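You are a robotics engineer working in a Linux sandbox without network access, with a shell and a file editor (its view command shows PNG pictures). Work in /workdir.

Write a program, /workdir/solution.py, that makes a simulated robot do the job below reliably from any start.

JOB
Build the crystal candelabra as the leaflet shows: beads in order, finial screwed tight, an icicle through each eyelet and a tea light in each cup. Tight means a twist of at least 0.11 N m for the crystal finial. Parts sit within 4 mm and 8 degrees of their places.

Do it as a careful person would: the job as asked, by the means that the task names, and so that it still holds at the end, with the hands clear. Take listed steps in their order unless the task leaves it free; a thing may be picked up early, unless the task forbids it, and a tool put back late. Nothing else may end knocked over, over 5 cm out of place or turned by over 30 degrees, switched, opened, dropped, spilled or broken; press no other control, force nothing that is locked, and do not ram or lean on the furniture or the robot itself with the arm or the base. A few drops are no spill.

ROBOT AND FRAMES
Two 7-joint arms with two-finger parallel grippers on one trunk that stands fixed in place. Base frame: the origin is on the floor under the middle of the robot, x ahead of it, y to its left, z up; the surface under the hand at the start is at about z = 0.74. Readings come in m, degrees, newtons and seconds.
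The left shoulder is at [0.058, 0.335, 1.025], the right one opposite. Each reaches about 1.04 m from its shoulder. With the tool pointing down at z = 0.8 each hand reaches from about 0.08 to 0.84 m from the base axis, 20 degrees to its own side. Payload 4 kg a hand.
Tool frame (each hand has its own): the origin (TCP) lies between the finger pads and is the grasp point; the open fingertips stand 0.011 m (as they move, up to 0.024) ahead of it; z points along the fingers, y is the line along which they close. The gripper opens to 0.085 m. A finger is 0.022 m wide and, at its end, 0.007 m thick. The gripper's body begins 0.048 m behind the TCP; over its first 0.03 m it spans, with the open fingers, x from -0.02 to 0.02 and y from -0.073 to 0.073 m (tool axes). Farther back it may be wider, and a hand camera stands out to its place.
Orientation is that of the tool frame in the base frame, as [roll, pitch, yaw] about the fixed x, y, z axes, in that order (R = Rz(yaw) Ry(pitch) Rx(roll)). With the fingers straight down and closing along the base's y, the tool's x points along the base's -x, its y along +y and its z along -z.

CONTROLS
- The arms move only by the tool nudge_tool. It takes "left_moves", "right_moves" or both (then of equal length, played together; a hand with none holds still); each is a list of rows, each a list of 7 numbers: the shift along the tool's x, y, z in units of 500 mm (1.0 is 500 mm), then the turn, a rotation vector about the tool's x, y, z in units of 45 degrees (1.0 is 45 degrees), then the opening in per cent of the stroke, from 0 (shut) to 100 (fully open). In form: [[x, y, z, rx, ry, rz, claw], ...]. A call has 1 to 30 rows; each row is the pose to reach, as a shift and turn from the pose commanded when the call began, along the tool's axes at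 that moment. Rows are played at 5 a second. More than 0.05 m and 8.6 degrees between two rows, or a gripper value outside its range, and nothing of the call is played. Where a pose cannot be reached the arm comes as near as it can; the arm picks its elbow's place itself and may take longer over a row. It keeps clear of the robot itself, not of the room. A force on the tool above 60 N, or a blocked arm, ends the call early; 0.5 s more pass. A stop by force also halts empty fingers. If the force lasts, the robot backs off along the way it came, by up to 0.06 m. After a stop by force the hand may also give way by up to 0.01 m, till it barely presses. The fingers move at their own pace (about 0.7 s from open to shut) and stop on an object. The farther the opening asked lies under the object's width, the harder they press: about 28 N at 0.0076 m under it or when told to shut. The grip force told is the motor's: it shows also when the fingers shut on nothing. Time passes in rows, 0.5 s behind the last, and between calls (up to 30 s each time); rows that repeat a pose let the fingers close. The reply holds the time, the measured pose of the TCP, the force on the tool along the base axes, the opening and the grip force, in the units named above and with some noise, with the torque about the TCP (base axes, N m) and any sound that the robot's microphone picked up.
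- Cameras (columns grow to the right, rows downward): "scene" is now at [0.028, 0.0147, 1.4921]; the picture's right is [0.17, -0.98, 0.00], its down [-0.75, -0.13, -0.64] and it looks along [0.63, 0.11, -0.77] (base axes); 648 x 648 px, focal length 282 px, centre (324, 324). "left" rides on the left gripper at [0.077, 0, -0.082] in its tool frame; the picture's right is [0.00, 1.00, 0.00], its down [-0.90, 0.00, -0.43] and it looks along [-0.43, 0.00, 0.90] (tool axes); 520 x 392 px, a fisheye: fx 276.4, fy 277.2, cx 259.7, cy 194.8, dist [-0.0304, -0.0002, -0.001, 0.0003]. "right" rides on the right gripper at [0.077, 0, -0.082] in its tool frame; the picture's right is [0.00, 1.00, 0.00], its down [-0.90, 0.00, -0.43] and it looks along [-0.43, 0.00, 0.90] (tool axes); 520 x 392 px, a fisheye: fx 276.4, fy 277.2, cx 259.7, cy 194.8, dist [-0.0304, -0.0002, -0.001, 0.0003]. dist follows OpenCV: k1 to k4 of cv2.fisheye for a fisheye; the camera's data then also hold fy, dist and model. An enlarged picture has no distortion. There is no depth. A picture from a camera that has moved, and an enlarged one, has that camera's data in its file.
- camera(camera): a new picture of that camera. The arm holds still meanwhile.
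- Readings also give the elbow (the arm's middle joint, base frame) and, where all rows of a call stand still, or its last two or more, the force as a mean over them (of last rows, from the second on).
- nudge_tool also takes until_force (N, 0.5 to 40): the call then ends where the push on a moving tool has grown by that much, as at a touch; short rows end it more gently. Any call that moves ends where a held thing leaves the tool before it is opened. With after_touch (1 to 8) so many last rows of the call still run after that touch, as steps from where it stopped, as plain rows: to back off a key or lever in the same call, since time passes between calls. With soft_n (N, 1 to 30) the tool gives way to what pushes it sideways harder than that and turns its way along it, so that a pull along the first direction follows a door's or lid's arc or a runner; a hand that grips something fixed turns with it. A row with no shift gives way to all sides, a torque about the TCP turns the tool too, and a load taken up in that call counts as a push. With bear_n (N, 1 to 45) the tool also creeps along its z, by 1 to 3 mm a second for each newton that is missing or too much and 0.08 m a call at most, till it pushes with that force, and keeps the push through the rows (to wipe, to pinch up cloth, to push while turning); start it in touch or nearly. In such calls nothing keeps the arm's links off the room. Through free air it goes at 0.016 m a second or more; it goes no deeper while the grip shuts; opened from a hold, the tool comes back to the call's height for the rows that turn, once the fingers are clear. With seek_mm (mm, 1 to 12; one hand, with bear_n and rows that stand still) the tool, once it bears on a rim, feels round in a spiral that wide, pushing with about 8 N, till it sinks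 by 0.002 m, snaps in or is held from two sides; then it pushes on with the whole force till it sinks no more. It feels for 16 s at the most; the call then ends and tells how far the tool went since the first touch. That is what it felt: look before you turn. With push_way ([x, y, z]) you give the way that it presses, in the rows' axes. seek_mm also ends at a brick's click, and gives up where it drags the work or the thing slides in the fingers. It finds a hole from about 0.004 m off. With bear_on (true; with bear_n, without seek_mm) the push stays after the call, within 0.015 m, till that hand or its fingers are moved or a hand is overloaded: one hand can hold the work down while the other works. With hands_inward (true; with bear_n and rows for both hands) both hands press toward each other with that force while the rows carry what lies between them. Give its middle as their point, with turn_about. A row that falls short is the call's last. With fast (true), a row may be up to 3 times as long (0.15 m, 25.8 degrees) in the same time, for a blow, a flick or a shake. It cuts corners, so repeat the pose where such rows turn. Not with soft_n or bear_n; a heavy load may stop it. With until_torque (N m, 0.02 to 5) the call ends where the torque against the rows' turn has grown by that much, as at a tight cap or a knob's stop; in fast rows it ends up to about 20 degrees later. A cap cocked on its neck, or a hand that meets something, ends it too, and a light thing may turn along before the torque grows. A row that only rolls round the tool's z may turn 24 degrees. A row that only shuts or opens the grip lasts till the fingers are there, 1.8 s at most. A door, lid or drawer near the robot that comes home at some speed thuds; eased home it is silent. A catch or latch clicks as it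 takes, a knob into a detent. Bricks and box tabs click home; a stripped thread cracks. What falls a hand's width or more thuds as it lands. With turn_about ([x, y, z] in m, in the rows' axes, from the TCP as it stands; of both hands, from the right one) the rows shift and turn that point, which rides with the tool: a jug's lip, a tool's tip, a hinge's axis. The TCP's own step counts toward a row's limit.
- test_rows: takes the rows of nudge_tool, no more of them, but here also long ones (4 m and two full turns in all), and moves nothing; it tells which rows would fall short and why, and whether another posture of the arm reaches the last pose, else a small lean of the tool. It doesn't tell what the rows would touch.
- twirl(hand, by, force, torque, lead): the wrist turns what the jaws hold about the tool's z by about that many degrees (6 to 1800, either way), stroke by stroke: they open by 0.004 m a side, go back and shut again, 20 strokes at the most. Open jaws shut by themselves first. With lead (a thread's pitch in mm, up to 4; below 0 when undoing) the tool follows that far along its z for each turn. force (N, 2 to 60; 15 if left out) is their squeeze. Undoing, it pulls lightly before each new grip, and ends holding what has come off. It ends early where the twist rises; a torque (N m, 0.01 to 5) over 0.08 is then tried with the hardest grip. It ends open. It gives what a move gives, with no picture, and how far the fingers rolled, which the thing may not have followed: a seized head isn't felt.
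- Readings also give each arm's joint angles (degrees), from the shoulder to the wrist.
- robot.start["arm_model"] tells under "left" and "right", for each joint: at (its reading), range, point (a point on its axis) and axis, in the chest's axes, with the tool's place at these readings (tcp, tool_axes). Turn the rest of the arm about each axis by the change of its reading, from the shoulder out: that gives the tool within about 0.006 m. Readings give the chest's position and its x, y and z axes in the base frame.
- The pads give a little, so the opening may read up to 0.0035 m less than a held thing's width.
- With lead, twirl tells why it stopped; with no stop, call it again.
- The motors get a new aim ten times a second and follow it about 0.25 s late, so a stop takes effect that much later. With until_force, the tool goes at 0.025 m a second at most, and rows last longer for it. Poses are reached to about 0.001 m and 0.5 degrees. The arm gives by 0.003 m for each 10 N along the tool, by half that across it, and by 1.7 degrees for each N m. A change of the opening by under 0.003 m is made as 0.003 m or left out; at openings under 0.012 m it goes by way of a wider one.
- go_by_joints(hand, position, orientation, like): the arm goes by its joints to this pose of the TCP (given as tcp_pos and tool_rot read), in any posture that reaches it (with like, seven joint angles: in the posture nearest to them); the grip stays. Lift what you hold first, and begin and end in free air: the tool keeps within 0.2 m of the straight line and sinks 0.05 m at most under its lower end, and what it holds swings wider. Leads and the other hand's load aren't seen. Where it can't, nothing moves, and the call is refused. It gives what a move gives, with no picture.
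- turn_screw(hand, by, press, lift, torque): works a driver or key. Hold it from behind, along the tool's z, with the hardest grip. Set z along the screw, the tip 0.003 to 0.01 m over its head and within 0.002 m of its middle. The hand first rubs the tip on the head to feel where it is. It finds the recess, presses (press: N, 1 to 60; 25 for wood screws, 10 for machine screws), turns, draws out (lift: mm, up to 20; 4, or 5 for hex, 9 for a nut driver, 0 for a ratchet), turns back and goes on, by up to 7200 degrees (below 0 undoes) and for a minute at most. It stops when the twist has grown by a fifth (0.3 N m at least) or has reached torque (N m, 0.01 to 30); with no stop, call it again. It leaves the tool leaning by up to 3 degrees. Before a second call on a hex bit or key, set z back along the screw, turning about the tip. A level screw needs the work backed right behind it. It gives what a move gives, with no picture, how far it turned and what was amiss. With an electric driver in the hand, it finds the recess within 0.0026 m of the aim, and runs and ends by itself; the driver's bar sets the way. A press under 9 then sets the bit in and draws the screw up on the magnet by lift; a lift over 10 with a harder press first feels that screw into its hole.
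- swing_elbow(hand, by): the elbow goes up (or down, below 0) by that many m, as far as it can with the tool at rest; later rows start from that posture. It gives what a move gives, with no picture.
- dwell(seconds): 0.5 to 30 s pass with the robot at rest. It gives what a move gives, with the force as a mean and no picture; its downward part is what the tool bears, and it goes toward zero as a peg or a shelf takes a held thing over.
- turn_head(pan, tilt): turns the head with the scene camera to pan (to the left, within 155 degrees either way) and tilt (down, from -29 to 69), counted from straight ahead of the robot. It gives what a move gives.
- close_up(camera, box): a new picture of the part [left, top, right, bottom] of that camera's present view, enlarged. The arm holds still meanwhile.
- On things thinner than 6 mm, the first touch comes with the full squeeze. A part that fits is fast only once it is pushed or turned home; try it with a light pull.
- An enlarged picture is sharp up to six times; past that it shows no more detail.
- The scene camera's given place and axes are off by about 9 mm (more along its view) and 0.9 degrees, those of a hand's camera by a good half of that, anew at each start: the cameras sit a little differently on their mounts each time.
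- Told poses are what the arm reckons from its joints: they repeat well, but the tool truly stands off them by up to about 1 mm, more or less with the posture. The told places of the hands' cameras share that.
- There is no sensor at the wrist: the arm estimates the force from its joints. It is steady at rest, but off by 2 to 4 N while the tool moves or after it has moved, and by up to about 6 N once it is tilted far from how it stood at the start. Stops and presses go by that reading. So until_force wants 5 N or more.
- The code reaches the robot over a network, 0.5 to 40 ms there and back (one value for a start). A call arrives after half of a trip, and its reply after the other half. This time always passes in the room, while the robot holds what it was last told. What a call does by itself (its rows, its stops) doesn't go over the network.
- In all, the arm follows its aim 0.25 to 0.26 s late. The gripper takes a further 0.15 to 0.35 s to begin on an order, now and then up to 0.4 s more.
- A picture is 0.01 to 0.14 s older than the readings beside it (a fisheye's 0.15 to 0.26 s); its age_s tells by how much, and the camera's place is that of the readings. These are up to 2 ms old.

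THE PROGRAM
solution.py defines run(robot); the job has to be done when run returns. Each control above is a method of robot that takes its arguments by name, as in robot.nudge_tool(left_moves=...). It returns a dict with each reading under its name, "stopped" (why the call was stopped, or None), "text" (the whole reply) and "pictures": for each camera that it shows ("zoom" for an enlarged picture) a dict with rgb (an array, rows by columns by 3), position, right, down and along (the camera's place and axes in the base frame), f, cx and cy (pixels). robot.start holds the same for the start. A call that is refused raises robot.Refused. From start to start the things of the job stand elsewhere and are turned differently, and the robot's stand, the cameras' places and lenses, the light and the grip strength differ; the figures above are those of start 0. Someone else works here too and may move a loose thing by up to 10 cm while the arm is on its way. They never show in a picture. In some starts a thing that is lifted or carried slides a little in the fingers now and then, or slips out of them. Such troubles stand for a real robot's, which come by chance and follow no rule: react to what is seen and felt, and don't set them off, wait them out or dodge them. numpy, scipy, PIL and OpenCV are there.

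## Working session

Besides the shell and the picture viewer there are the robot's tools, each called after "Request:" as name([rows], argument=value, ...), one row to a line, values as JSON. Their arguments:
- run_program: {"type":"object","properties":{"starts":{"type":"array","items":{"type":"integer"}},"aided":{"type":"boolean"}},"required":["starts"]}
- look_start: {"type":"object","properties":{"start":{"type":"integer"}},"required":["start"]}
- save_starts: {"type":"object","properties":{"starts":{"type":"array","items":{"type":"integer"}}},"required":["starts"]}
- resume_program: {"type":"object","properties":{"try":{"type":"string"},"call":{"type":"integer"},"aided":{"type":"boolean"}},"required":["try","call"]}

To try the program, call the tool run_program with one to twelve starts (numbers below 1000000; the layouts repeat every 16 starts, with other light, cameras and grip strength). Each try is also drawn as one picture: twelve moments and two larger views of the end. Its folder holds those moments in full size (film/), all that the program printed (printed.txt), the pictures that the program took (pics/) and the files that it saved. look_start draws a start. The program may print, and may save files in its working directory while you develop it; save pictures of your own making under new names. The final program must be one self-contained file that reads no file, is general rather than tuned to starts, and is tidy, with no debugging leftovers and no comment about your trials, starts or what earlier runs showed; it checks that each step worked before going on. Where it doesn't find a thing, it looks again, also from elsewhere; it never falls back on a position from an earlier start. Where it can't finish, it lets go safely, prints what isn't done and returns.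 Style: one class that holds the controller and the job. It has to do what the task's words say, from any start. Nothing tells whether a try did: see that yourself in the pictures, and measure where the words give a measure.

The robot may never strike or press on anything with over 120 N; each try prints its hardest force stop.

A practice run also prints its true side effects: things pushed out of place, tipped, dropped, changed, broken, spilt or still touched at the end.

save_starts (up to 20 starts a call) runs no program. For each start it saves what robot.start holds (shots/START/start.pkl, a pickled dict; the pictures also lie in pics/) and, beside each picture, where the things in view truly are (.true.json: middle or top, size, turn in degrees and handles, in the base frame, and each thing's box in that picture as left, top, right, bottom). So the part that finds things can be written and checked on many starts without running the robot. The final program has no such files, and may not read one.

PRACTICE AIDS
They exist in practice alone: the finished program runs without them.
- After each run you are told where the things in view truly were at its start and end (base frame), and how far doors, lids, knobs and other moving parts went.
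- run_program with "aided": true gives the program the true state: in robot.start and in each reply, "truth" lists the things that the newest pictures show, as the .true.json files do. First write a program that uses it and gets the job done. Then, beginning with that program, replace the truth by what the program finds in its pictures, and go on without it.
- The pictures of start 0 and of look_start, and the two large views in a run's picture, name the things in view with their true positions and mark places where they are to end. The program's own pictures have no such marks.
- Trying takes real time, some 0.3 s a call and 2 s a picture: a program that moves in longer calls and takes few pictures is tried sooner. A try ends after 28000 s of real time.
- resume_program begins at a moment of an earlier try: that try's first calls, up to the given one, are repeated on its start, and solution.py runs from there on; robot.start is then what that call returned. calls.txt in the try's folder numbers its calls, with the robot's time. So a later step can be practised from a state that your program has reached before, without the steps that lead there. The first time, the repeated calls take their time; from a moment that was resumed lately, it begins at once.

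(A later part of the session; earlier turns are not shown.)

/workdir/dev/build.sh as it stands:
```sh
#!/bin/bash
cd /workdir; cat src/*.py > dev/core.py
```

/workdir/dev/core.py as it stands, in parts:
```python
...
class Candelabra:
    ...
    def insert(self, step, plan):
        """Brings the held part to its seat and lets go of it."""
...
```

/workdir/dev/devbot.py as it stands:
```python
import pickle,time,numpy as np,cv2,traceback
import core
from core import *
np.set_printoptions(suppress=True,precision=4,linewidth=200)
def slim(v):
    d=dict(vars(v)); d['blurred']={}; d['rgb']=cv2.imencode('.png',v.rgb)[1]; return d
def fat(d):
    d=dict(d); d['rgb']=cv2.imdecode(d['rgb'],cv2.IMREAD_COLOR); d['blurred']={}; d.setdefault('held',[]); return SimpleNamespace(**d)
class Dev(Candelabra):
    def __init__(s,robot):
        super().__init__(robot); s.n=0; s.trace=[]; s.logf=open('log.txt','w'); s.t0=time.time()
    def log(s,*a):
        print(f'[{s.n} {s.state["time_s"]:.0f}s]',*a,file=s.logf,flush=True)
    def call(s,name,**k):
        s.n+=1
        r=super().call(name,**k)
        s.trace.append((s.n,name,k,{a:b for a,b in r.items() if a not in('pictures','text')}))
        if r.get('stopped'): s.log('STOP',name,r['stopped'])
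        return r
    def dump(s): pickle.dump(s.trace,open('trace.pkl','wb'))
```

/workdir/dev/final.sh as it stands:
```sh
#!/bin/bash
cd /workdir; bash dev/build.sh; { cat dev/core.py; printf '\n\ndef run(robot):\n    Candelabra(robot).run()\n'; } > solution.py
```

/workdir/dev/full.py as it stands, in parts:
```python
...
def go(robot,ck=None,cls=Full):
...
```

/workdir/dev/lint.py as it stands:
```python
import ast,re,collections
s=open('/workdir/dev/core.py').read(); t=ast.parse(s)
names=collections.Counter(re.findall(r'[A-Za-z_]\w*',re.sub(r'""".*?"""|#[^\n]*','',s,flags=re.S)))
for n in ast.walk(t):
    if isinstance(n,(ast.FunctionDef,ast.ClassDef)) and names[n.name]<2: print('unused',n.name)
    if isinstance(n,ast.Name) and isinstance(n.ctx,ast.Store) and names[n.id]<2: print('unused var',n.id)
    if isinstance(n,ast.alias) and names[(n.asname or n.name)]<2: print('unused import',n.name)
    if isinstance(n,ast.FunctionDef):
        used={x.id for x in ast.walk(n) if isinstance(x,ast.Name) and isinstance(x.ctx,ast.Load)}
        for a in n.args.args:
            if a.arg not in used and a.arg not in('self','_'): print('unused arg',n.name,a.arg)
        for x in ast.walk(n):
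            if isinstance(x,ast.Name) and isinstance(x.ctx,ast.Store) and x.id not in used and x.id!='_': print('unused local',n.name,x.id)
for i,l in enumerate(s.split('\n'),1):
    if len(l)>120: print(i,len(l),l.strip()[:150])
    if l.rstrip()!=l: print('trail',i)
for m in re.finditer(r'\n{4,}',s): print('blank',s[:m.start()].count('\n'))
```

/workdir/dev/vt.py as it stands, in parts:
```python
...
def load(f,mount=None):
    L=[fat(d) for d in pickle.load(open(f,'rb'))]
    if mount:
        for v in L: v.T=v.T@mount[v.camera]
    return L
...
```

```bash
cd /workdir; head -3 runs/031_start71/calls.txt | cut -c1-200; tail -2 runs/031_start71/calls.txt | cut -c1-200; grep -n "STEP\|PRINT\|world\|DROP" runs/031_start71/log.txt | cut -c1-260; cat dev/vt.py | head -60
```

```text
1 0.0 s camera
2 4.8 s go_by_joints
3 8.2 s nudge_tool
1623 1841.7 s nudge_tool
1624 1846.1 s nudge_tool
7:[11 787s] DROPPED icicle [0.019 0.05  0.252]
8:[11 787s] PRINT dropped
15:[22 806s] DROPPED icicle [-0.048  0.003  0.252]
16:[22 806s] PRINT dropped
23:[34 831s] DROPPED icicle [-0.004 -0.003  0.334]
24:[34 831s] PRINT dropped
31:[45 851s] DROPPED icicle [ 0.025 -0.095  0.22 ]
32:[45 851s] PRINT dropped
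33:[45 851s] PRINT Looking again: dropped
46:[155 937s] world icicle[0.523, 0.083] light[0.365, 0.134]@18 light[0.438, 0.387]@14 light[0.462, 0.291] light[0.399, 0.059] cup[0.406, -0.042] cup[0.578, -0.39] cup[0.342, -0.039] cup[0.48, -0.406] icicle[0.456, -0.018]@96 icicle[0.53, -0.164]@82 base[0.532
59:[272 1031s] world icicle[0.522, 0.083] light[0.365, 0.134]@18 light[0.438, 0.388]@14 light[0.399, 0.059] light[0.462, 0.292] cup[0.406, -0.042] cup[0.342, -0.039] cup[0.48, -0.405] cup[0.578, -0.389] icicle[0.53, -0.164]@81 icicle[0.457, -0.018]@98 base[0.5
72:[388 1121s] world icicle[0.522, 0.083] light[0.438, 0.387]@14 light[0.364, 0.134]@17 light[0.462, 0.291] light[0.399, 0.059] cup[0.578, -0.39] cup[0.405, -0.042] cup[0.48, -0.405] cup[0.342, -0.039] icicle[0.53, -0.164]@83 icicle[0.456, -0.018]@96 base[0.53
73:[388 1121s] STEP 9 icicle real 589 cpu 60
84:[413 1172s] STEP 10 icicle real 653 cpu 61
95:[440 1220s] STEP 11 icicle real 738 cpu 63
120:[492 1336s] PRINT Looking again: the icicle cannot be reached
131:[592 1407s] world light[0.365, 0.134]@18 light[0.437, 0.387]@14 light[0.461, 0.291] light[0.457, 0.177] cup[0.564, -0.25] cup[0.578, -0.39] cup[0.48, -0.406] cup[0.626, -0.171] icicle[0.456, -0.018]@96 base[0.532, -0.033] missing {'icicle': 1}
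142:[700 1488s] world light[0.365, 0.134]@18 light[0.438, 0.388]@14 light[0.462, 0.292] light[0.458, 0.177] cup[0.564, -0.25] cup[0.626, -0.17] cup[0.578, -0.389] cup[0.48, -0.405] icicle[0.456, -0.017]@96 base[0.532, -0.031] missing {'icicle': 1}
153:[807 1567s] world light[0.437, 0.387]@14 light[0.364, 0.134]@18 light[0.457, 0.177] light[0.462, 0.291] cup[0.627, -0.171] cup[0.565, -0.25] cup[0.578, -0.39] cup[0.48, -0.405] icicle[0.456, -0.018]@97 base[0.532, -0.032] missing {'icicle': 1}
154:[807 1567s] STEP 11 icicle real 1395 cpu 151
155:[807 1567s] PRINT Looking again: the icicle cannot be reached
166:[909 1658s] world light[0.365, 0.134]@18 light[0.437, 0.387]@14 light[0.461, 0.291] light[0.457, 0.177] cup[0.565, -0.25] cup[0.578, -0.39] cup[0.48, -0.405] cup[0.626, -0.171] icicle[0.456, -0.018]@96 base[0.532, -0.033] missing {'icicle': 1}
177:[1019 1745s] world light[0.365, 0.134]@18 light[0.438, 0.388]@14 light[0.462, 0.292] light[0.458, 0.177] cup[0.564, -0.25] cup[0.626, -0.17] cup[0.48, -0.405] cup[0.578, -0.39] base[0.532, -0.033] missing {'icicle': 2}
188:[1127 1828s] world light[0.437, 0.388]@13 light[0.365, 0.134]@17 light[0.457, 0.177] light[0.461, 0.292] cup[0.626, -0.171] cup[0.565, -0.25] cup[0.578, -0.39] cup[0.48, -0.405] base[0.532, -0.033] missing {'icicle': 2}
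189:[1127 1828s] STEP 11 icicle real 1898 cpu 214
190:[1127 1828s] PRINT Looking again: no icicle was found
191:[1130 1846s] PRINT Not done: icicle, icicle, cup, cup, cup, cup, light, light, light, light
import sys,os; sys.path.insert(0,'/workdir/dev')
from devbot import *
def load(f,mount=None):
    L=[fat(d) for d in pickle.load(open(f,'rb'))]
    if mount:
        for v in L: v.T=v.T@mount[v.camera]
    return L
def draw(v,items,others=(),size=None,crop=None,col=(255,0,0)):
    k=2; im=cv2.resize(v.rgb,None,fx=k,fy=k,interpolation=cv2.INTER_CUBIC)
    for it in items:
        p,a=seen_outline(it,v,[o for o in others if o is not it])
        for q in project(v,p): cv2.circle(im,(int(round((q[0]+.5)*k*16-8)),int(round((q[1]+.5)*k*16-8))),26,col,-1,cv2.LINE_AA,4)
    if crop is not None:
        c=(project(v,crop[0])+.5)*k; r=v.f*crop[1]/np.linalg.norm(crop[0]-v.T[:3,3])*k
        im=cv2.warpAffine(im,np.array([[size/2/r,0,size/2-c[0]*size/2/r],[0,size/2/r,size/2-c[1]*size/2/r]]),(size,size),flags=cv2.INTER_LINEAR)
    return im if size is None else cv2.resize(im,(size,size),interpolation=cv2.INTER_AREA)
def sheet(ims,cols,out='m.jpg',labels=None):
    sz=ims[0].shape[0]; sw=ims[0].shape[1]; W=np.zeros(((len(ims)+cols-1)//cols*sz,cols*sw,3),np.uint8)
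    for j,im in enumerate(ims):
        im=im.copy()
        if labels: cv2.putText(im,str(labels[j]),(3,12),0,.42,(255,255,0),1,cv2.LINE_AA)
        W[j//cols*sz:j//cols*sz+sz,j%cols*sw:j%cols*sw+sw]=im
    cv2.imwrite(out,W[...,::-1],[1,90])
def tilt(it): return angle(it.T[:3,2],UP)
MOUNT=pickle.load(open('/workdir/dev/mounts.pkl','rb'))
def old(run,s=0):
    out=[]
    for e in pickle.load(open(f'/workdir/runs/{run}_start{s}/log.pkl','rb')):
        p=e['pic']; P=e['pose']
        v=SimpleNamespace(rgb=p['rgb'],f=p['f'],centre=np.array([p['cx'],p['cy']])-.5,T=told_pose(p)@MOUNT[s][e['hand']],blurred={},camera=e['hand'],hands=[],tag=e['tag'],pose=P,w=e['w'])
        out.append(v)
    return out
def ortho(v,O,ex,ey,xr,yr,size,grid=5,label=1):
    res=max(xr[1]-xr[0],yr[1]-yr[0])/size
    xs=xr[0]+(np.arange(size)+.5)*res; ys=yr[1]-(np.arange(size)+.5)*res
    X=O+(xs[None,:,None]*ex+ys[:,None,None]*ey)*MM
    im=cv2.remap(v.rgb,project(v,X).astype('f4'),None,cv2.INTER_CUBIC); o=im.copy()
    for g in np.arange(np.ceil(xr[0]/grid),xs[-1]/grid):
        c=int((g*grid-xr[0])/res); cv2.line(o,(c,0),(c,size),(255,0,0) if g==0 else (0,160,255),1)
        if g%label==0: cv2.putText(im,f'{g*grid:.0f}',(c-6,10),0,0.36,(255,0,0))
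    for g in np.arange(np.ceil(ys[-1]/grid),yr[1]/grid):
        c=int((yr[1]-g*grid)/res); cv2.line(o,(0,c),(size,c),(255,0,0) if g==0 else (0,160,255),1)
        if g%label==0: cv2.putText(im,f'{g*grid:.0f}',(0,c),0,0.36,(255,0,0))
    return cv2.addWeighted(im,0.75,o,0.25,0)
def tomo(pairs,rmax,zr,size=390,profile=None,at=(0,0),phis=None):
    res=max(rmax,zr[1]-zr[0])/size
    n=size//2; rs=(np.arange(n)+.5)*res*2; zs=zr[1]-(np.arange(n)+.5)*res*2
    acc=np.zeros((n,n)); cnt=0
    for v,T in pairs:
        g=cv2.GaussianBlur(np.sqrt(v.rgb.astype('f4')+8),(0,0),1.0); gx=cv2.Sobel(g,-1,1,0); gy=cv2.Sobel(g,-1,0,1)
        for ph in np.linspace(0,2*np.pi,60,endpoint=False):
            e=np.array([np.cos(ph),np.sin(ph),0]); t=np.array([-e[1],e[0],0])
            P=apply(T,(rs[None,:,None]*e+zs[:,None,None]*UP+[*at,0])*MM); q=project(v,P).astype('f4')
            c=P[n//2,n//4]; d=project(v,c+T[:3,:3]@t*MM)-project(v,c); w=np.linalg.norm(d); d/=w
            s=np.linalg.norm(cv2.remap(gx,q,None,1)*(-d[1])+cv2.remap(gy,q,None,1)*d[0],axis=-1)
            acc+=s/(s+2); cnt+=1
    acc/=cnt; im=cv2.applyColorMap(np.uint8(255*np.clip((acc-np.percentile(acc,20))/(acc.max()-np.percentile(acc,20)),0,1)),cv2.COLORMAP_INFERNO)[...,::-1]
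    im=cv2.resize(np.ascontiguousarray(im),(size,size),interpolation=cv2.INTER_CUBIC); o=im.copy(); grid=2 if res*size<30 else 5
    for g in np.arange(0,res*size,grid): c=int(g/res); cv2.line(o,(c,0),(c,size),(0,200,255)); cv2.putText(im,f'{g:.0f}',(c-5,size-3),0,.36,(0,255,255))
    for g in np.arange(np.ceil(zs[-1]/grid)*grid,zr[1],grid): c=int((zr[1]-g)/res); cv2.line(o,(0,c),(size,c),(0,200,255)); cv2.putText(im,f'{g:.0f}',(size-22,c),0,.36,(0,255,255))
```

View /workdir/runs/031_start71/film.png

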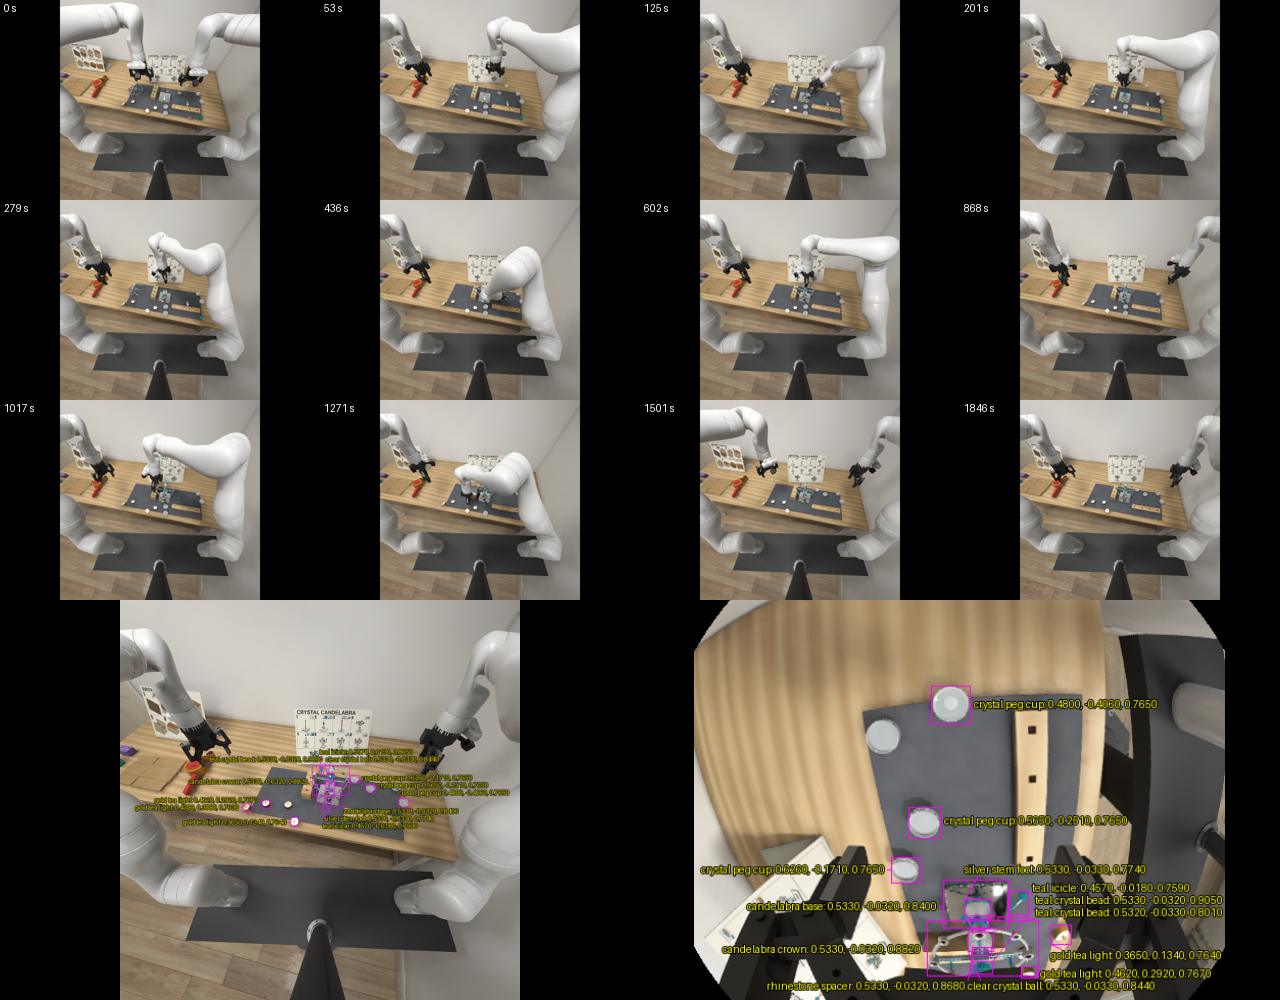

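```bash
cd /workdir; cat > solution.py <<'E'
import sys
sys.path.insert(0,'/workdir/dev')
from full import *
class One(Full):
    def __init__(s,robot):
        super().__init__(robot); s.state.setdefault('arm_model',pickle.load(open('/workdir/shots/2010/start.pkl','rb'))['arm_model'])
    def missing(s): return Counter()
    def build(s,step):
        if len(s.built)>=12: raise KeyboardInterrupt
        super().build(step)
def run(robot):
    try: go(robot,'/workdir/runs/031_start71/ck807.pkl',One)
    except KeyboardInterrupt: pass
E
sed -n 1299,1303p runs/031_start71/calls.txt
```

```text
1299 1565.5 s close_up
1300 1567.3 s nudge_tool
1301 1567.3 s close_up
1302 1585.2 s nudge_tool
1303 1587.2 s nudge_tool
```

Request:
resume_program(try="031_start71", call=1301)

```text
start 71: the program ran to its end; ended at 1748 s after 144 calls; force stops 0; side effects: none; picture: runs/032_start71/film.png
truly, at the start (base frame, m): candelabra base middle [0.533, -0.032, 0.84], turned -100.0 degrees; silver stem foot middle [0.601, -0.199, 0.761], turned 57.0 degrees; teal crystal bead middle [0.485, -0.181, 0.762], turned 74.0 degrees; rhinestone spacer middle [0.621, -0.067, 0.753], turned -25.0 degrees; clear crystal ball middle [0.705, -0.292, 0.759], turned 105.0 degrees; rhinestone spacer middle [0.315, -0.265, 0.753], turned 82.0 degrees; candelabra crown middle [0.633, 0.297, 0.757], turned 88.0 degrees; teal crystal bead middle [0.31, -0.37, 0.762], turned 92.0 degrees; crystal peg cup middle [0.406, -0.042, 0.765], turned -14.0 degrees; gold tea light middle [0.438, 0.388, 0.763], turned -138.0 degrees; teal icicle middle [0.524, 0.084, 0.787], turned -100.0 degrees; crystal peg cup middle [0.48, -0.406, 0.765], turned -114.0 degrees; gold tea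 light middle [0.462, 0.292, 0.767], turned -22.0 degrees; teal icicle middle [0.565, 0.077, 0.787], turned -100.0 degrees; crystal peg cup middle [0.343, -0.04, 0.757], turned -93.0 degrees; gold tea light middle [0.366, 0.134, 0.764], turned -78.0 degrees
truly, at the end (base frame, m): candelabra base middle [0.533, -0.032, 0.84], turned -100.0 degrees; silver stem foot middle [0.533, -0.033, 0.774], turned 62.0 degrees; teal crystal bead middle [0.532, -0.033, 0.801], turned 93.0 degrees; rhinestone spacer middle [0.533, -0.032, 0.82], turned -26.0 degrees; clear crystal ball middle [0.533, -0.033, 0.844], turned 137.0 degrees; rhinestone spacer middle [0.533, -0.032, 0.868], turned -172.0 degrees; candelabra crown middle [0.533, -0.032, 0.882], turned 80.0 degrees; teal crystal bead middle [0.533, -0.032, 0.905], turned -132.0 degrees; crystal peg cup middle [0.626, -0.171, 0.765], turned -63.0 degrees; gold tea light middle [0.438, 0.388, 0.763], turned -138.0 degrees; teal icicle middle [0.597, 0.013, 0.865], turned -104.0 degrees; crystal peg cup middle [0.48, -0.406, 0.765], turned -114.0 degrees; gold tea light middle [0.462, 0.292, 0.767], turned -22.0 degrees; teal icicle middle [0.469, -0.076, 0.865], turned 78.0 degrees; crystal peg cup middle [0.565, -0.251, 0.765], turned -120.0 degrees; gold tea light middle [0.365, 0.134, 0.764], turned -78.0 degrees
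built 11 calls 144
```

```bash
cd /workdir; cut -c1-220 runs/032_start71/log.txt | head -60; cat src/c_wsearch.py
```

```text
[0 1567s] STEP 11 icicle real 0 cpu 1
[12 1613s]  lower left 1.6 off [0.5 0.1] [0.2, -0.6, 3.9]
[108 1675s]   fit refit base 0.64 n739 d[-0.  -0.9 -0.1] w[0.  0.  0.2]
[108 1675s]   fit refit base 0.23 n863 d[-2.3  0.6 -0.2] w[ 0.  -0.   0.2]
[108 1675s]   fit refit base 0.11 n996 d[-2.6 -2.7 -0.4] w[ 0.  -0.  -0.4]
[108 1675s]   fit refit base 0.15 n1004 d[-2.9 -0.2 -0. ] w[-0.   0.   0.2]
[108 1675s]   fit refit base 0.64 n736 d[-0.2  0.2 -0.1] w[ 0.   0.  -0.2]
[108 1675s]   fit refit crown 0.67 n3500 d[0.2 0.5 0.1] w[-0.  -0.  -0.2]
[108 1675s]   fit refit crown 0.65 n3588 d[0.2 0.5 0.1] w[-0.  -0.   4.8]
[108 1675s]   fit refit crown 0.65 n3552 d[0.2 0.5 0. ] w[-0.  -0.  -5.2]
[113 1690s]   fit in_place icicle 0.26 n110 d[ 0.2 -0.7 -0.3] w[-0.9  0.9  0.2]
[117 1694s]   fit in_place icicle 0.52 n88 d[ 1.1  2.2 -3. ] w[ 5.   5.9 -0.1]
[117 1694s] world light[0.365, 0.134]@18 light[0.437, 0.387]@14 light[0.462, 0.291] light[0.457, 0.177] cup[0.565, -0.25] cup[0.578, -0.39] cup[0.48, -0.406] cup[0.626, -0.171] icicle[0.616, 0.177]@82 base[0.532, -0.033]
[117 1694s] take icicle [0.616 0.177 0.753] tilt 82 seat left 36 6.0
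[122 1710s]   fit measure icicle 0.63 n125 d[0.8 3.  1. ] w[-0.4 -1.7  0.7]
[122 1710s]   measured 0.64 tilt 84 d[0.8 3.2 1.2]
[126 1717s]   fit take icicle 0.74 n30 d[-1.5  1.4 -0. ] w[-0.  -0.  -0.6]
[129 1723s]  took pitch 36 lift -9 lean 48,36 drop 9 w 0.0152 F 14.5
[134 1734s]   fit find_seat crown 0.70 n239 d[-0.4 -0.7  0.1] w[ 0. -0.  0.]
[136 1736s]   fit check_grip icicle 0.77 n22 d[ 0.2  0.6 -0.2] w[ 0.2 -0.5  0.2]
[136 1736s]   fit check_grip icicle 0.83 n23 d[ 1.4  0.6 -2.1] w[ 0.2 -0.9  0.2] slid
[138 1741s]  lower left -1.6 off [0.4 0.6] [2.7, -1.3, -0.6]
[144 1748s]   fit in_place icicle 0.67 n103 d[-0.4  0.8  1.4] w[0.5 0.8 0. ]


# ------------------------------------------------------------------------ search

CELL, LAYER = 2 * MM, 4 * MM
XS, YS = np.arange(-0.26, 0.32, CELL), np.arange(-0.58, 0.62, CELL)
# The layers of the table and the mat, and those of the tops of the base and the racks.
FLOORS, TOPS = (0, 2), (5, 7, 16)
# The tilts at which each kind comes to rest: the usual ones, and those after a fall.
RESTS = {"icicle rack": (0,), "cup rack": (0,), "crown": (0,), "light": (0, 20), "bead": (0,), "cup": (0, 30, 50, 67),
         "foot": (0, 20), "spacer": (0, 25), "finial": (90,), "ball": (), "icicle": ()}
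FALLEN = {"light": (70, 90, 110, 135), "bead": (45, 90), "cup": (90, 160, 180), "foot": (128, 180), "spacer": (90,),
          "finial": (0, 70, 110), "ball": (0, 45, 90), "icicle": (86,)}
RACKS = {"icicle rack": 1, "cup rack": 1}
EITHER_END = ("bead", "ball", "spacer")
ROUND = {"bead": 14 * MM, "ball": 19 * MM, "cup": 30 * MM}
YAWS = {"crown": np.arange(0, 90, 6), "base": np.arange(0, 90, 3), "icicle rack": (-3, 0, 3), "cup rack": (-2, 0, 2)}
TEAL = 0.12
TINTS = {"bead": (TEAL, 1), "icicle": (TEAL, 1), "light": (-1, TEAL), "icicle rack": (-1, TEAL), "cup rack": (-1, TEAL)}


def edge_layers(views, frame):
    """For level planes from the table up: the edge directions that the views agree on."""
    heights = TABLE_TOP + LAYER * np.arange(21)
    sums = np.zeros((len(heights), len(YS), len(XS), 3), np.float32)
    plane = pose([*frame[:2, 3], MAT_TOP + 15 * MM], frame[:3, :3])
    for view in views:
        eye = apply(inverse(plane), view.T[:3, 3])
        corners = (np.array(list(product((0, view.rgb.shape[1]), (0, view.rgb.shape[0])))) - view.centre) / view.f
        rays = np.c_[corners, np.ones(4)] @ (plane[:3, :3].T @ view.T[:3, :3]).T
        spots = eye[:2] + rays[:, :2] * eye[2] / np.maximum(-rays[:, 2:], 0.3)
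        low = np.max([spots.min(0), eye[:2] - 1.3 * eye[2], [XS[0] - 0.03, YS[0] - 0.03]], axis=0)
        high = np.min([spots.max(0), eye[:2] + 1.3 * eye[2], [XS[-1] + 0.03, YS[-1] + 0.03]], axis=0)
        if (high - low).min() < 0.02:
            continue
        us, vs = np.arange(low[0], high[0], MM), np.arange(low[1], high[1], MM)
        rgb, valid = top_view(view, plane, us, vs, blur=1)
        dx, dy = (cv2.Sobel(np.sqrt(rgb + 8), -1, *order) / 8 for order in ((1, 0), (0, 1)))
        tensor = [cv2.transform(part, np.ones((1, 3))) for part in (dx * dx - dy * dy, 2 * dx * dy, dx * dx + dy * dy)]
        tensor = cv2.GaussianBlur(cv2.merge(tensor), (0, 0), 1)
        steep = eye[2] ** 2 / (eye[2] ** 2 + (us - eye[0]) ** 2 + (vs[:, None] - eye[1]) ** 2)
        field = np.dstack([tensor[..., :2] / (tensor[..., 2:] + 0.2 ** 2), np.ones(valid.shape)])
        field = (field * (valid * steep ** 3)[..., None]).astype(np.float32)
        for total, height in zip(sums, heights):
            scale = 1 - (height - plane[2, 3]) / eye[2]
            corner = (eye[:2] + scale * (low - eye[:2]) - [XS[0], YS[0]]) / CELL
            start = np.clip(corner, 0, total.shape[1::-1]).astype(int)
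            part = total[start[1]:start[1] + len(vs), start[0]:start[0] + len(us)]
            if part.size:
                part += cv2.warpAffine(field, np.c_[np.eye(2) * scale * MM / CELL, corner - start], part.shape[1::-1])
        view.blurred.clear()
    return np.moveaxis(sums[..., :2] / (sums[..., 2:] + 0.05), -1, 1).copy()


@lru_cache(None)
def template(kind, tilt, yaw):
    """A pose at rest on the origin, and for its edges from above: cell, layer and direction."""
    form, R = shape(kind), about_z(yaw) @ about_y(tilt)
    T = pose(-np.r_[(R @ form.centre)[:2], (form.edges[:, :3] @ R[2]).min()], R)
    points, across = outline(thing(kind, T), UP * 0.4)
    low = np.flatnonzero(points[:, 2] < 14.4 * LAYER)
    chosen = np.random.default_rng(0).permutation(low)[:60]
    twice = 2 * np.arctan2(across[chosen, 1], across[chosen, 0])
    return T, np.round(points[chosen] / [CELL, CELL, LAYER]).astype(int), np.c_[np.cos(twice), np.sin(twice)]


def guesses(layers, frame, kind, tilt, floors=FLOORS):
    """Likely poses of a kind at one tilt in edge layers, the likeliest first."""
    best, winner, options = np.zeros(layers.shape[2:], np.float32), np.zeros(layers.shape[2:], int), []
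    for floor in FLOORS[1:] if kind in BLOCKS else floors:
        step = 360 if tilt in (0, 180) else 45 if tilt < 30 or kind in ("bead", "ball") else 15
        for yaw in YAWS.get(kind, range(0, 360, step)):
            T, cells, ways = template(kind, tilt, yaw)
            score = np.zeros_like(best)
            for (i, j, k), way in zip(cells, ways):
                if abs(i) < len(XS) and abs(j) < len(YS) and k + floor < len(layers):
                    target = score[max(0, -j):len(YS) - max(0, j), max(0, -i):len(XS) - max(0, i)]
                    for layer, weight in zip(layers[k + floor], way / len(ways)):
                        cv2.scaleAdd(layer[max(0, j):len(YS) + min(0, j), max(0, i):len(XS) + min(0, i)],
                                     weight, target, target)
            winner[score > best] = len(options)
            np.maximum(best, score, out=best)
            options.append(shifted(T, UP * (TABLE_TOP + floor * LAYER - frame[2, 3])))
    rows, columns = np.nonzero((best == cv2.dilate(best, np.ones((13, 13)))) & (best > 0.15))
    order = np.argsort(-best[rows, columns])[:80]
    return [thing(kind, frame @ shifted(options[winner[j, i]], [XS[i], YS[j], 0]))
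            for j, i in zip(rows[order], columns[order])]


def best_views(views, item, count):
    """The pictures of a thing from up to count places, steep ones first and well apart."""
    centre, radius, places = middle(item), shape(item.kind).radius, {}
    probes = centre + 0.6 * radius * np.array([[0, 0, 0], [1, 0, 0], [-1, 0, 0], [0, 1, 0], [0, -1, 0]])
    for view in views:
        seen = in_picture(view, probes)
        if seen.any():
            seen &= ~behind_hands(probes, view.T[:3, 3], view.hands)
            place = places.setdefault(tuple(np.round(view.T[:3, 3], 2)), SimpleNamespace(views=[], seen=False))
            place.views.append(view)
            place.seen |= seen
    ways = {eye: unit(eye - centre) for eye, place in places.items() if place.seen.sum() >= 3}
    chosen = []
    while ways and len(chosen) < count:
        eye = max(ways, key=lambda eye: min([30, *(angle(ways[eye], way) for _, way in chosen)])
                  - 0.5 * angle(ways[eye], UP))
        chosen.append((eye, ways.pop(eye)))
    return [view for eye, _ in chosen for view in places[eye].views]


def tealness(item, views):
    """How teal a thing's outside looks: near 0 for grey, about 0.4 for the teal crystal."""
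    cloud = shape(item.kind).cloud
    points = apply(item.T, cloud[cloud[:, 2] > 0.75 * shape(item.kind).height] if item.kind == "icicle" else cloud)
    points = (points + points.mean(0)) / 2
    colours = [sample(view, points[None], 1)[0][in_picture(view, points)] for view in views]
    colours = np.vstack([np.zeros((1, 3)), *colours])
    return float(np.median(-warmth(colours)))


def around_of(item, things, gap=0.06):
    """The other things that stand near enough to hide some of a thing."""
    reach = shape(item.kind).radius + gap
    return [other for other in without(things, item)
            if np.linalg.norm((middle(other) - middle(item))[:2]) < shape(other.kind).radius + reach]


def find_axis(item, views, others, step):
    """Refits a thing with a round outline, starting from the directions of its axis that fit best."""
    pivot, tried = UP * ROUND[item.kind], []
    for tilt in range(0, 91, step):
        for yaw in np.linspace(0, 360, max(1, round(360 / step * np.sin(np.radians(tilt)))), endpoint=False):
            R = about_z(yaw) @ about_y(tilt)
            tried.append(thing(item.kind, pose(apply(item.T, pivot) - R @ pivot, R)))
    tried.sort(key=lambda guess: -merit(guess, views, others, MM))
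    fits = [fit(guess, views, others, MM, 0.5 * MM) for guess in tried[:6] + [item]]
    return max(fits, key=lambda found: merit(found, views, others, 0.5 * MM))


def find_lean(item, views, others):
    """Refits a thing, starting from leans to all sides."""
    leans = [np.eye(3)] + [turn(about_z(yaw)[:, 0] * np.radians(16)) for yaw in range(0, 360, 60)]
    fits = [fit(thing(item.kind, turned(item.T, R, middle(item))), views, others, 3 * MM) for R in leans]
    return max(fits, key=lambda found: merit(found, views, others, 0.5 * MM))


def find_detail(item, views, others, near):
    """Shifts a thing onto its edges near a point, starting also from all round it if they do not fit at once."""
    fits = []
    for at in [(0, 0), *around(3.5 * MM, 0), *around(5 * MM, 45)]:
        guess = thing(item.kind, shifted(item.T, [*at, 0]))
        fits.append(fit(guess, views, others, 3 * MM, stiffness=leeway(4 * MM, 0.01), near=near))
        if fits[0].score > 0.55:
            break
    return max(fits, key=lambda found: found.score - np.linalg.norm(found.T - item.T) / 0.1)


def find_tip(item, view, axis):
    """An icicle seen from the side, swung about an axis through its head until its tip lies where the teal ends."""
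    head = apply(item.T, band_of("icicle"))
    if not 60 < angle(item.T[:3, 2], view.T[:3, 3] - head) < 100:
        return item
    swings = np.array(either_way(25, 1))
    poses = [turned(item.T, turn(axis * np.radians(degrees)), head) for degrees in swings]
    across = np.outer(either_way(2 * MM, 0.5 * MM), axis)
    probes = np.array([apply(T, UP * z) + across for T in poses for z in (MM, -MM)])
    teal = np.clip(-warmth(sample(view, probes)).min(1), 0, 0.25)
    contrast = teal[::2] - teal[1::2] - 0.003 * np.abs(swings)
    best = np.argmax(contrast)
    return thing(item.kind, poses[best]) if contrast[best] > 0.08 and abs(swings[best]) > 2 else item


def merit(item, views, others, slack):
    """How many more of a thing's edge points meet an edge than would by chance."""
    total = 0.0
    for view in views:
        points, across = seen_outline(item, view, others)
        if len(points):
            miss, clear = find_edges(view, points, across, slack)
            total += (clear * np.exp(-0.5 * (miss / slack) ** 2) - 0.35).sum()
    return total


def in_place(due, views, others, doubt=1):
    """A thing as it is seen, if that is upright and where it is due; else None.  Far views leave more doubt."""
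    seen = fit(due, views, others, 3 * MM, stiffness=leeway(3 * MM, 5))
    off = (middle(seen) - middle(due)) / [3.5 * MM, 3.5 * MM, 6 * MM]
    there = seen.score > 0.52 - 0.07 * doubt and (due.kind != "icicle" or tealness(seen, views) > TEAL)
    return seen if there and max(np.linalg.norm(off), tilt_of(seen) / 7) < doubt else None


def floor_under(points, mat, rim=2 * MM):
    """The height of the mat or the table under points."""
    return np.where((np.abs(apply(inverse(mat), points)[..., :2]) < MAT + rim).all(-1), MAT_TOP, TABLE_TOP)


def hovering(item, mat):
    """How far a thing is over the mat or the table; the mat's edge is given the benefit of the doubt."""
    points = cloud_of([item])[1:]
    return np.clip(0, *((points[:, 2] - floor_under(points, mat, rim)).min() for rim in (3 * MM, -3 * MM)))


def settled(item, mat, within=4.5 * MM):
    """A thing that was seen to be nearly on the mat, the table or its rack, set right on it."""
    gap = hovering(item, mat) - 8 * MM * hangs(item)
    return thing(item.kind, shifted(item.T, -UP * gap * (abs(gap) < within)))


def overlaps(item, things, margin):
    """Whether a thing's middle lies in another, seen from above."""
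    for other in things:
        offset = apply(inverse(other.T), middle(item))
        if other.kind == "leaflet":
            if offset[0] > -8 * MM and abs(offset[1]) < BLOCKS["leaflet"][1][1] * MM:
                return True
        elif other.kind in BLOCKS or other.kind == "base":
            cloud = shape(other.kind).cloud
            if ((offset > cloud.min(0) - margin) & (offset < cloud.max(0) + margin))[:2].all():
                return True
        elif (np.linalg.norm((middle(other) - middle(item))[:2]) < 0.75 * shape(other.kind).width + margin
              and abs(middle(other)[2] - middle(item)[2]) < 0.05):
            return True
    return False


def search(views, layers, mat, wanted, known, earlier, refuted=()):
    """Finds up to the wanted number of each kind: where they were, as they mostly rest, in any way, on other things.
    A find counts less each time that it came to nothing before."""
    def fresh(kind, count, fallen=True, floors=FLOORS):
        stands = [item for item in known if floors == TOPS and item.kind in ("base", *RACKS)]
        taken = found + [item for item in known if not among(item, stands)]
        for tilt in RESTS[kind] + FALLEN.get(kind, ()) * fallen:
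            free = (guess for guess in guesses(layers, mat, kind, tilt, floors) if not overlaps(guess, taken, 2 * MM))
            yield from islice((guess for guess in free if not stands or overlaps(guess, stands, 0)), count)

    parts, found = [item for item in known if item.kind in FALLEN], []
    rounds = [(0.55, lambda kind, _: [item for item in earlier if item.kind == kind]),
              (0.60, lambda kind, count: fresh(kind, count + 3, False)),
              (0.56, lambda kind, count: fresh(kind, count + 6)),
              (0.47, lambda kind, count: chain(fresh(kind, count + 3, floors=TOPS), fresh(kind, count + 30)))]
    for (least, candidates), kind in product(rounds, RESTS):
        missing, fits = wanted.get(kind, 0) - sum(item.kind == kind for item in found), []
        for guess in candidates(kind, missing) if missing else ():
            item = examined(guess, views, mat, known + found)
            item.score -= 0.1 * sum(other.kind == kind and overlaps(item, [other], 0) for other in refuted)
            if item.score > least and not overlaps(item, parts + found, 0):
                rivals = [other for other in fits if overlaps(item, [other], 0)]
                if all(item.score > other.score for other in rivals):
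                    fits = [other for other in fits if not among(other, rivals)] + [item]
            if sum(item.score > 0.76 for item in fits) >= missing:
                break
        found += sorted(fits, key=lambda item: -item.score)[:missing]
    return [settled(stood_up(item) if tilt_of(item) < 7 and item.kind != "crown" else item, mat, 10 * MM)
            for item in found]


def examined(guess, views, mat, things):
    """A guess fitted to its best pictures, scoring more if it rests as usual and nothing if it cannot be that thing."""
    seen, others = best_views(views, guess, 4), around_of(guess, things, 0.02)
    low, high = TINTS.get(guess.kind, (-0.13, TEAL))
    if not low < tealness(guess, seen) < high:
        seen = []
    item = fit(guess, seen, others, 2.5 * MM, 0.7 * MM)
    if item.kind in ROUND and 0.42 < item.score < 0.66:
        item = fit(find_axis(item, best_views(views, item, 3), others, 18), seen, others, MM, 0.7 * MM)
    item.score *= item.score * item.count > 60
    item.score += 0.1 * any(abs(tilt_of(item) - tilt) < 12 for tilt in RESTS[item.kind])
    item.score -= 0.15 * (abs(hovering(item, mat)) > 10 * MM)
    return item


def holes_of(rack):
    """Icicles as they would hang in each hole of their rack."""
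    return [thing("icicle", rack.T @ pose(np.array([x, 0, 8]) * MM)) for x in (-63, -21, 21, 63)]


def icicles_in(rack, views):
    """The icicles that hang in their rack."""
    found = []
    for guess in holes_of(rack):
        seen = best_views(views, guess, 4)
        if tealness(guess, seen) > TEAL:
            found.append(fit(guess, seen, [rack], stiffness=leeway([3 * MM, 3 * MM, 1e-5], 0.001)))
    return found


def leaflet_in(points, mat, views):
    """The leaning leaflet behind the mat, from points in space, in a list that is empty if there is none."""
    lean = np.radians(30)
    x, y, z = apply(inverse(mat), points).T
    keep = (x > MAT[0]) & (x < 0.45) & (np.abs(y + 0.05) < 0.42) & (z > 0.012) & (z < 0.27)
    foot, y = (x - (z + MAT_TOP - TABLE_TOP) * np.tan(lean))[keep], y[keep]
    if len(y) < 60:
        return []
    line = [np.median(foot), 0]
    for spread in (0.01, 0.002):
        line = least_squares(lambda q: (foot - q[0] - q[1] * y) / spread, line, loss="cauchy").x
    y = y[np.abs(foot - line[0] - line[1] * y) < 3 * MM]
    centre = np.percentile(y, [0.5, 99.5]).mean()
    R = about_z(-np.degrees(np.arctan(line[1]))) @ turn([0, lean, 0])
    T = mat @ pose([line[0] + line[1] * centre, centre, TABLE_TOP - MAT_TOP], R)
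    stiffness = leeway([0.002, 0.03, 0.002], [0.1, 0.1, 0.5], T[:3, :3])
    return [fit(thing("leaflet", T), views, (), 8 * MM, 2 * MM, stiffness)]
```

```bash
cd /workdir; bash dev/final.sh; python dev/lint.py; wc -l solution.py; cp solution.py /tmp/versions/v033.py; cp -r src /tmp/versions/src033; df -h /workdir | tail -1
```

```text
unused Candelabra
unused run
2010 solution.py
/dev/vda        252G   19G   63G  23% /
```

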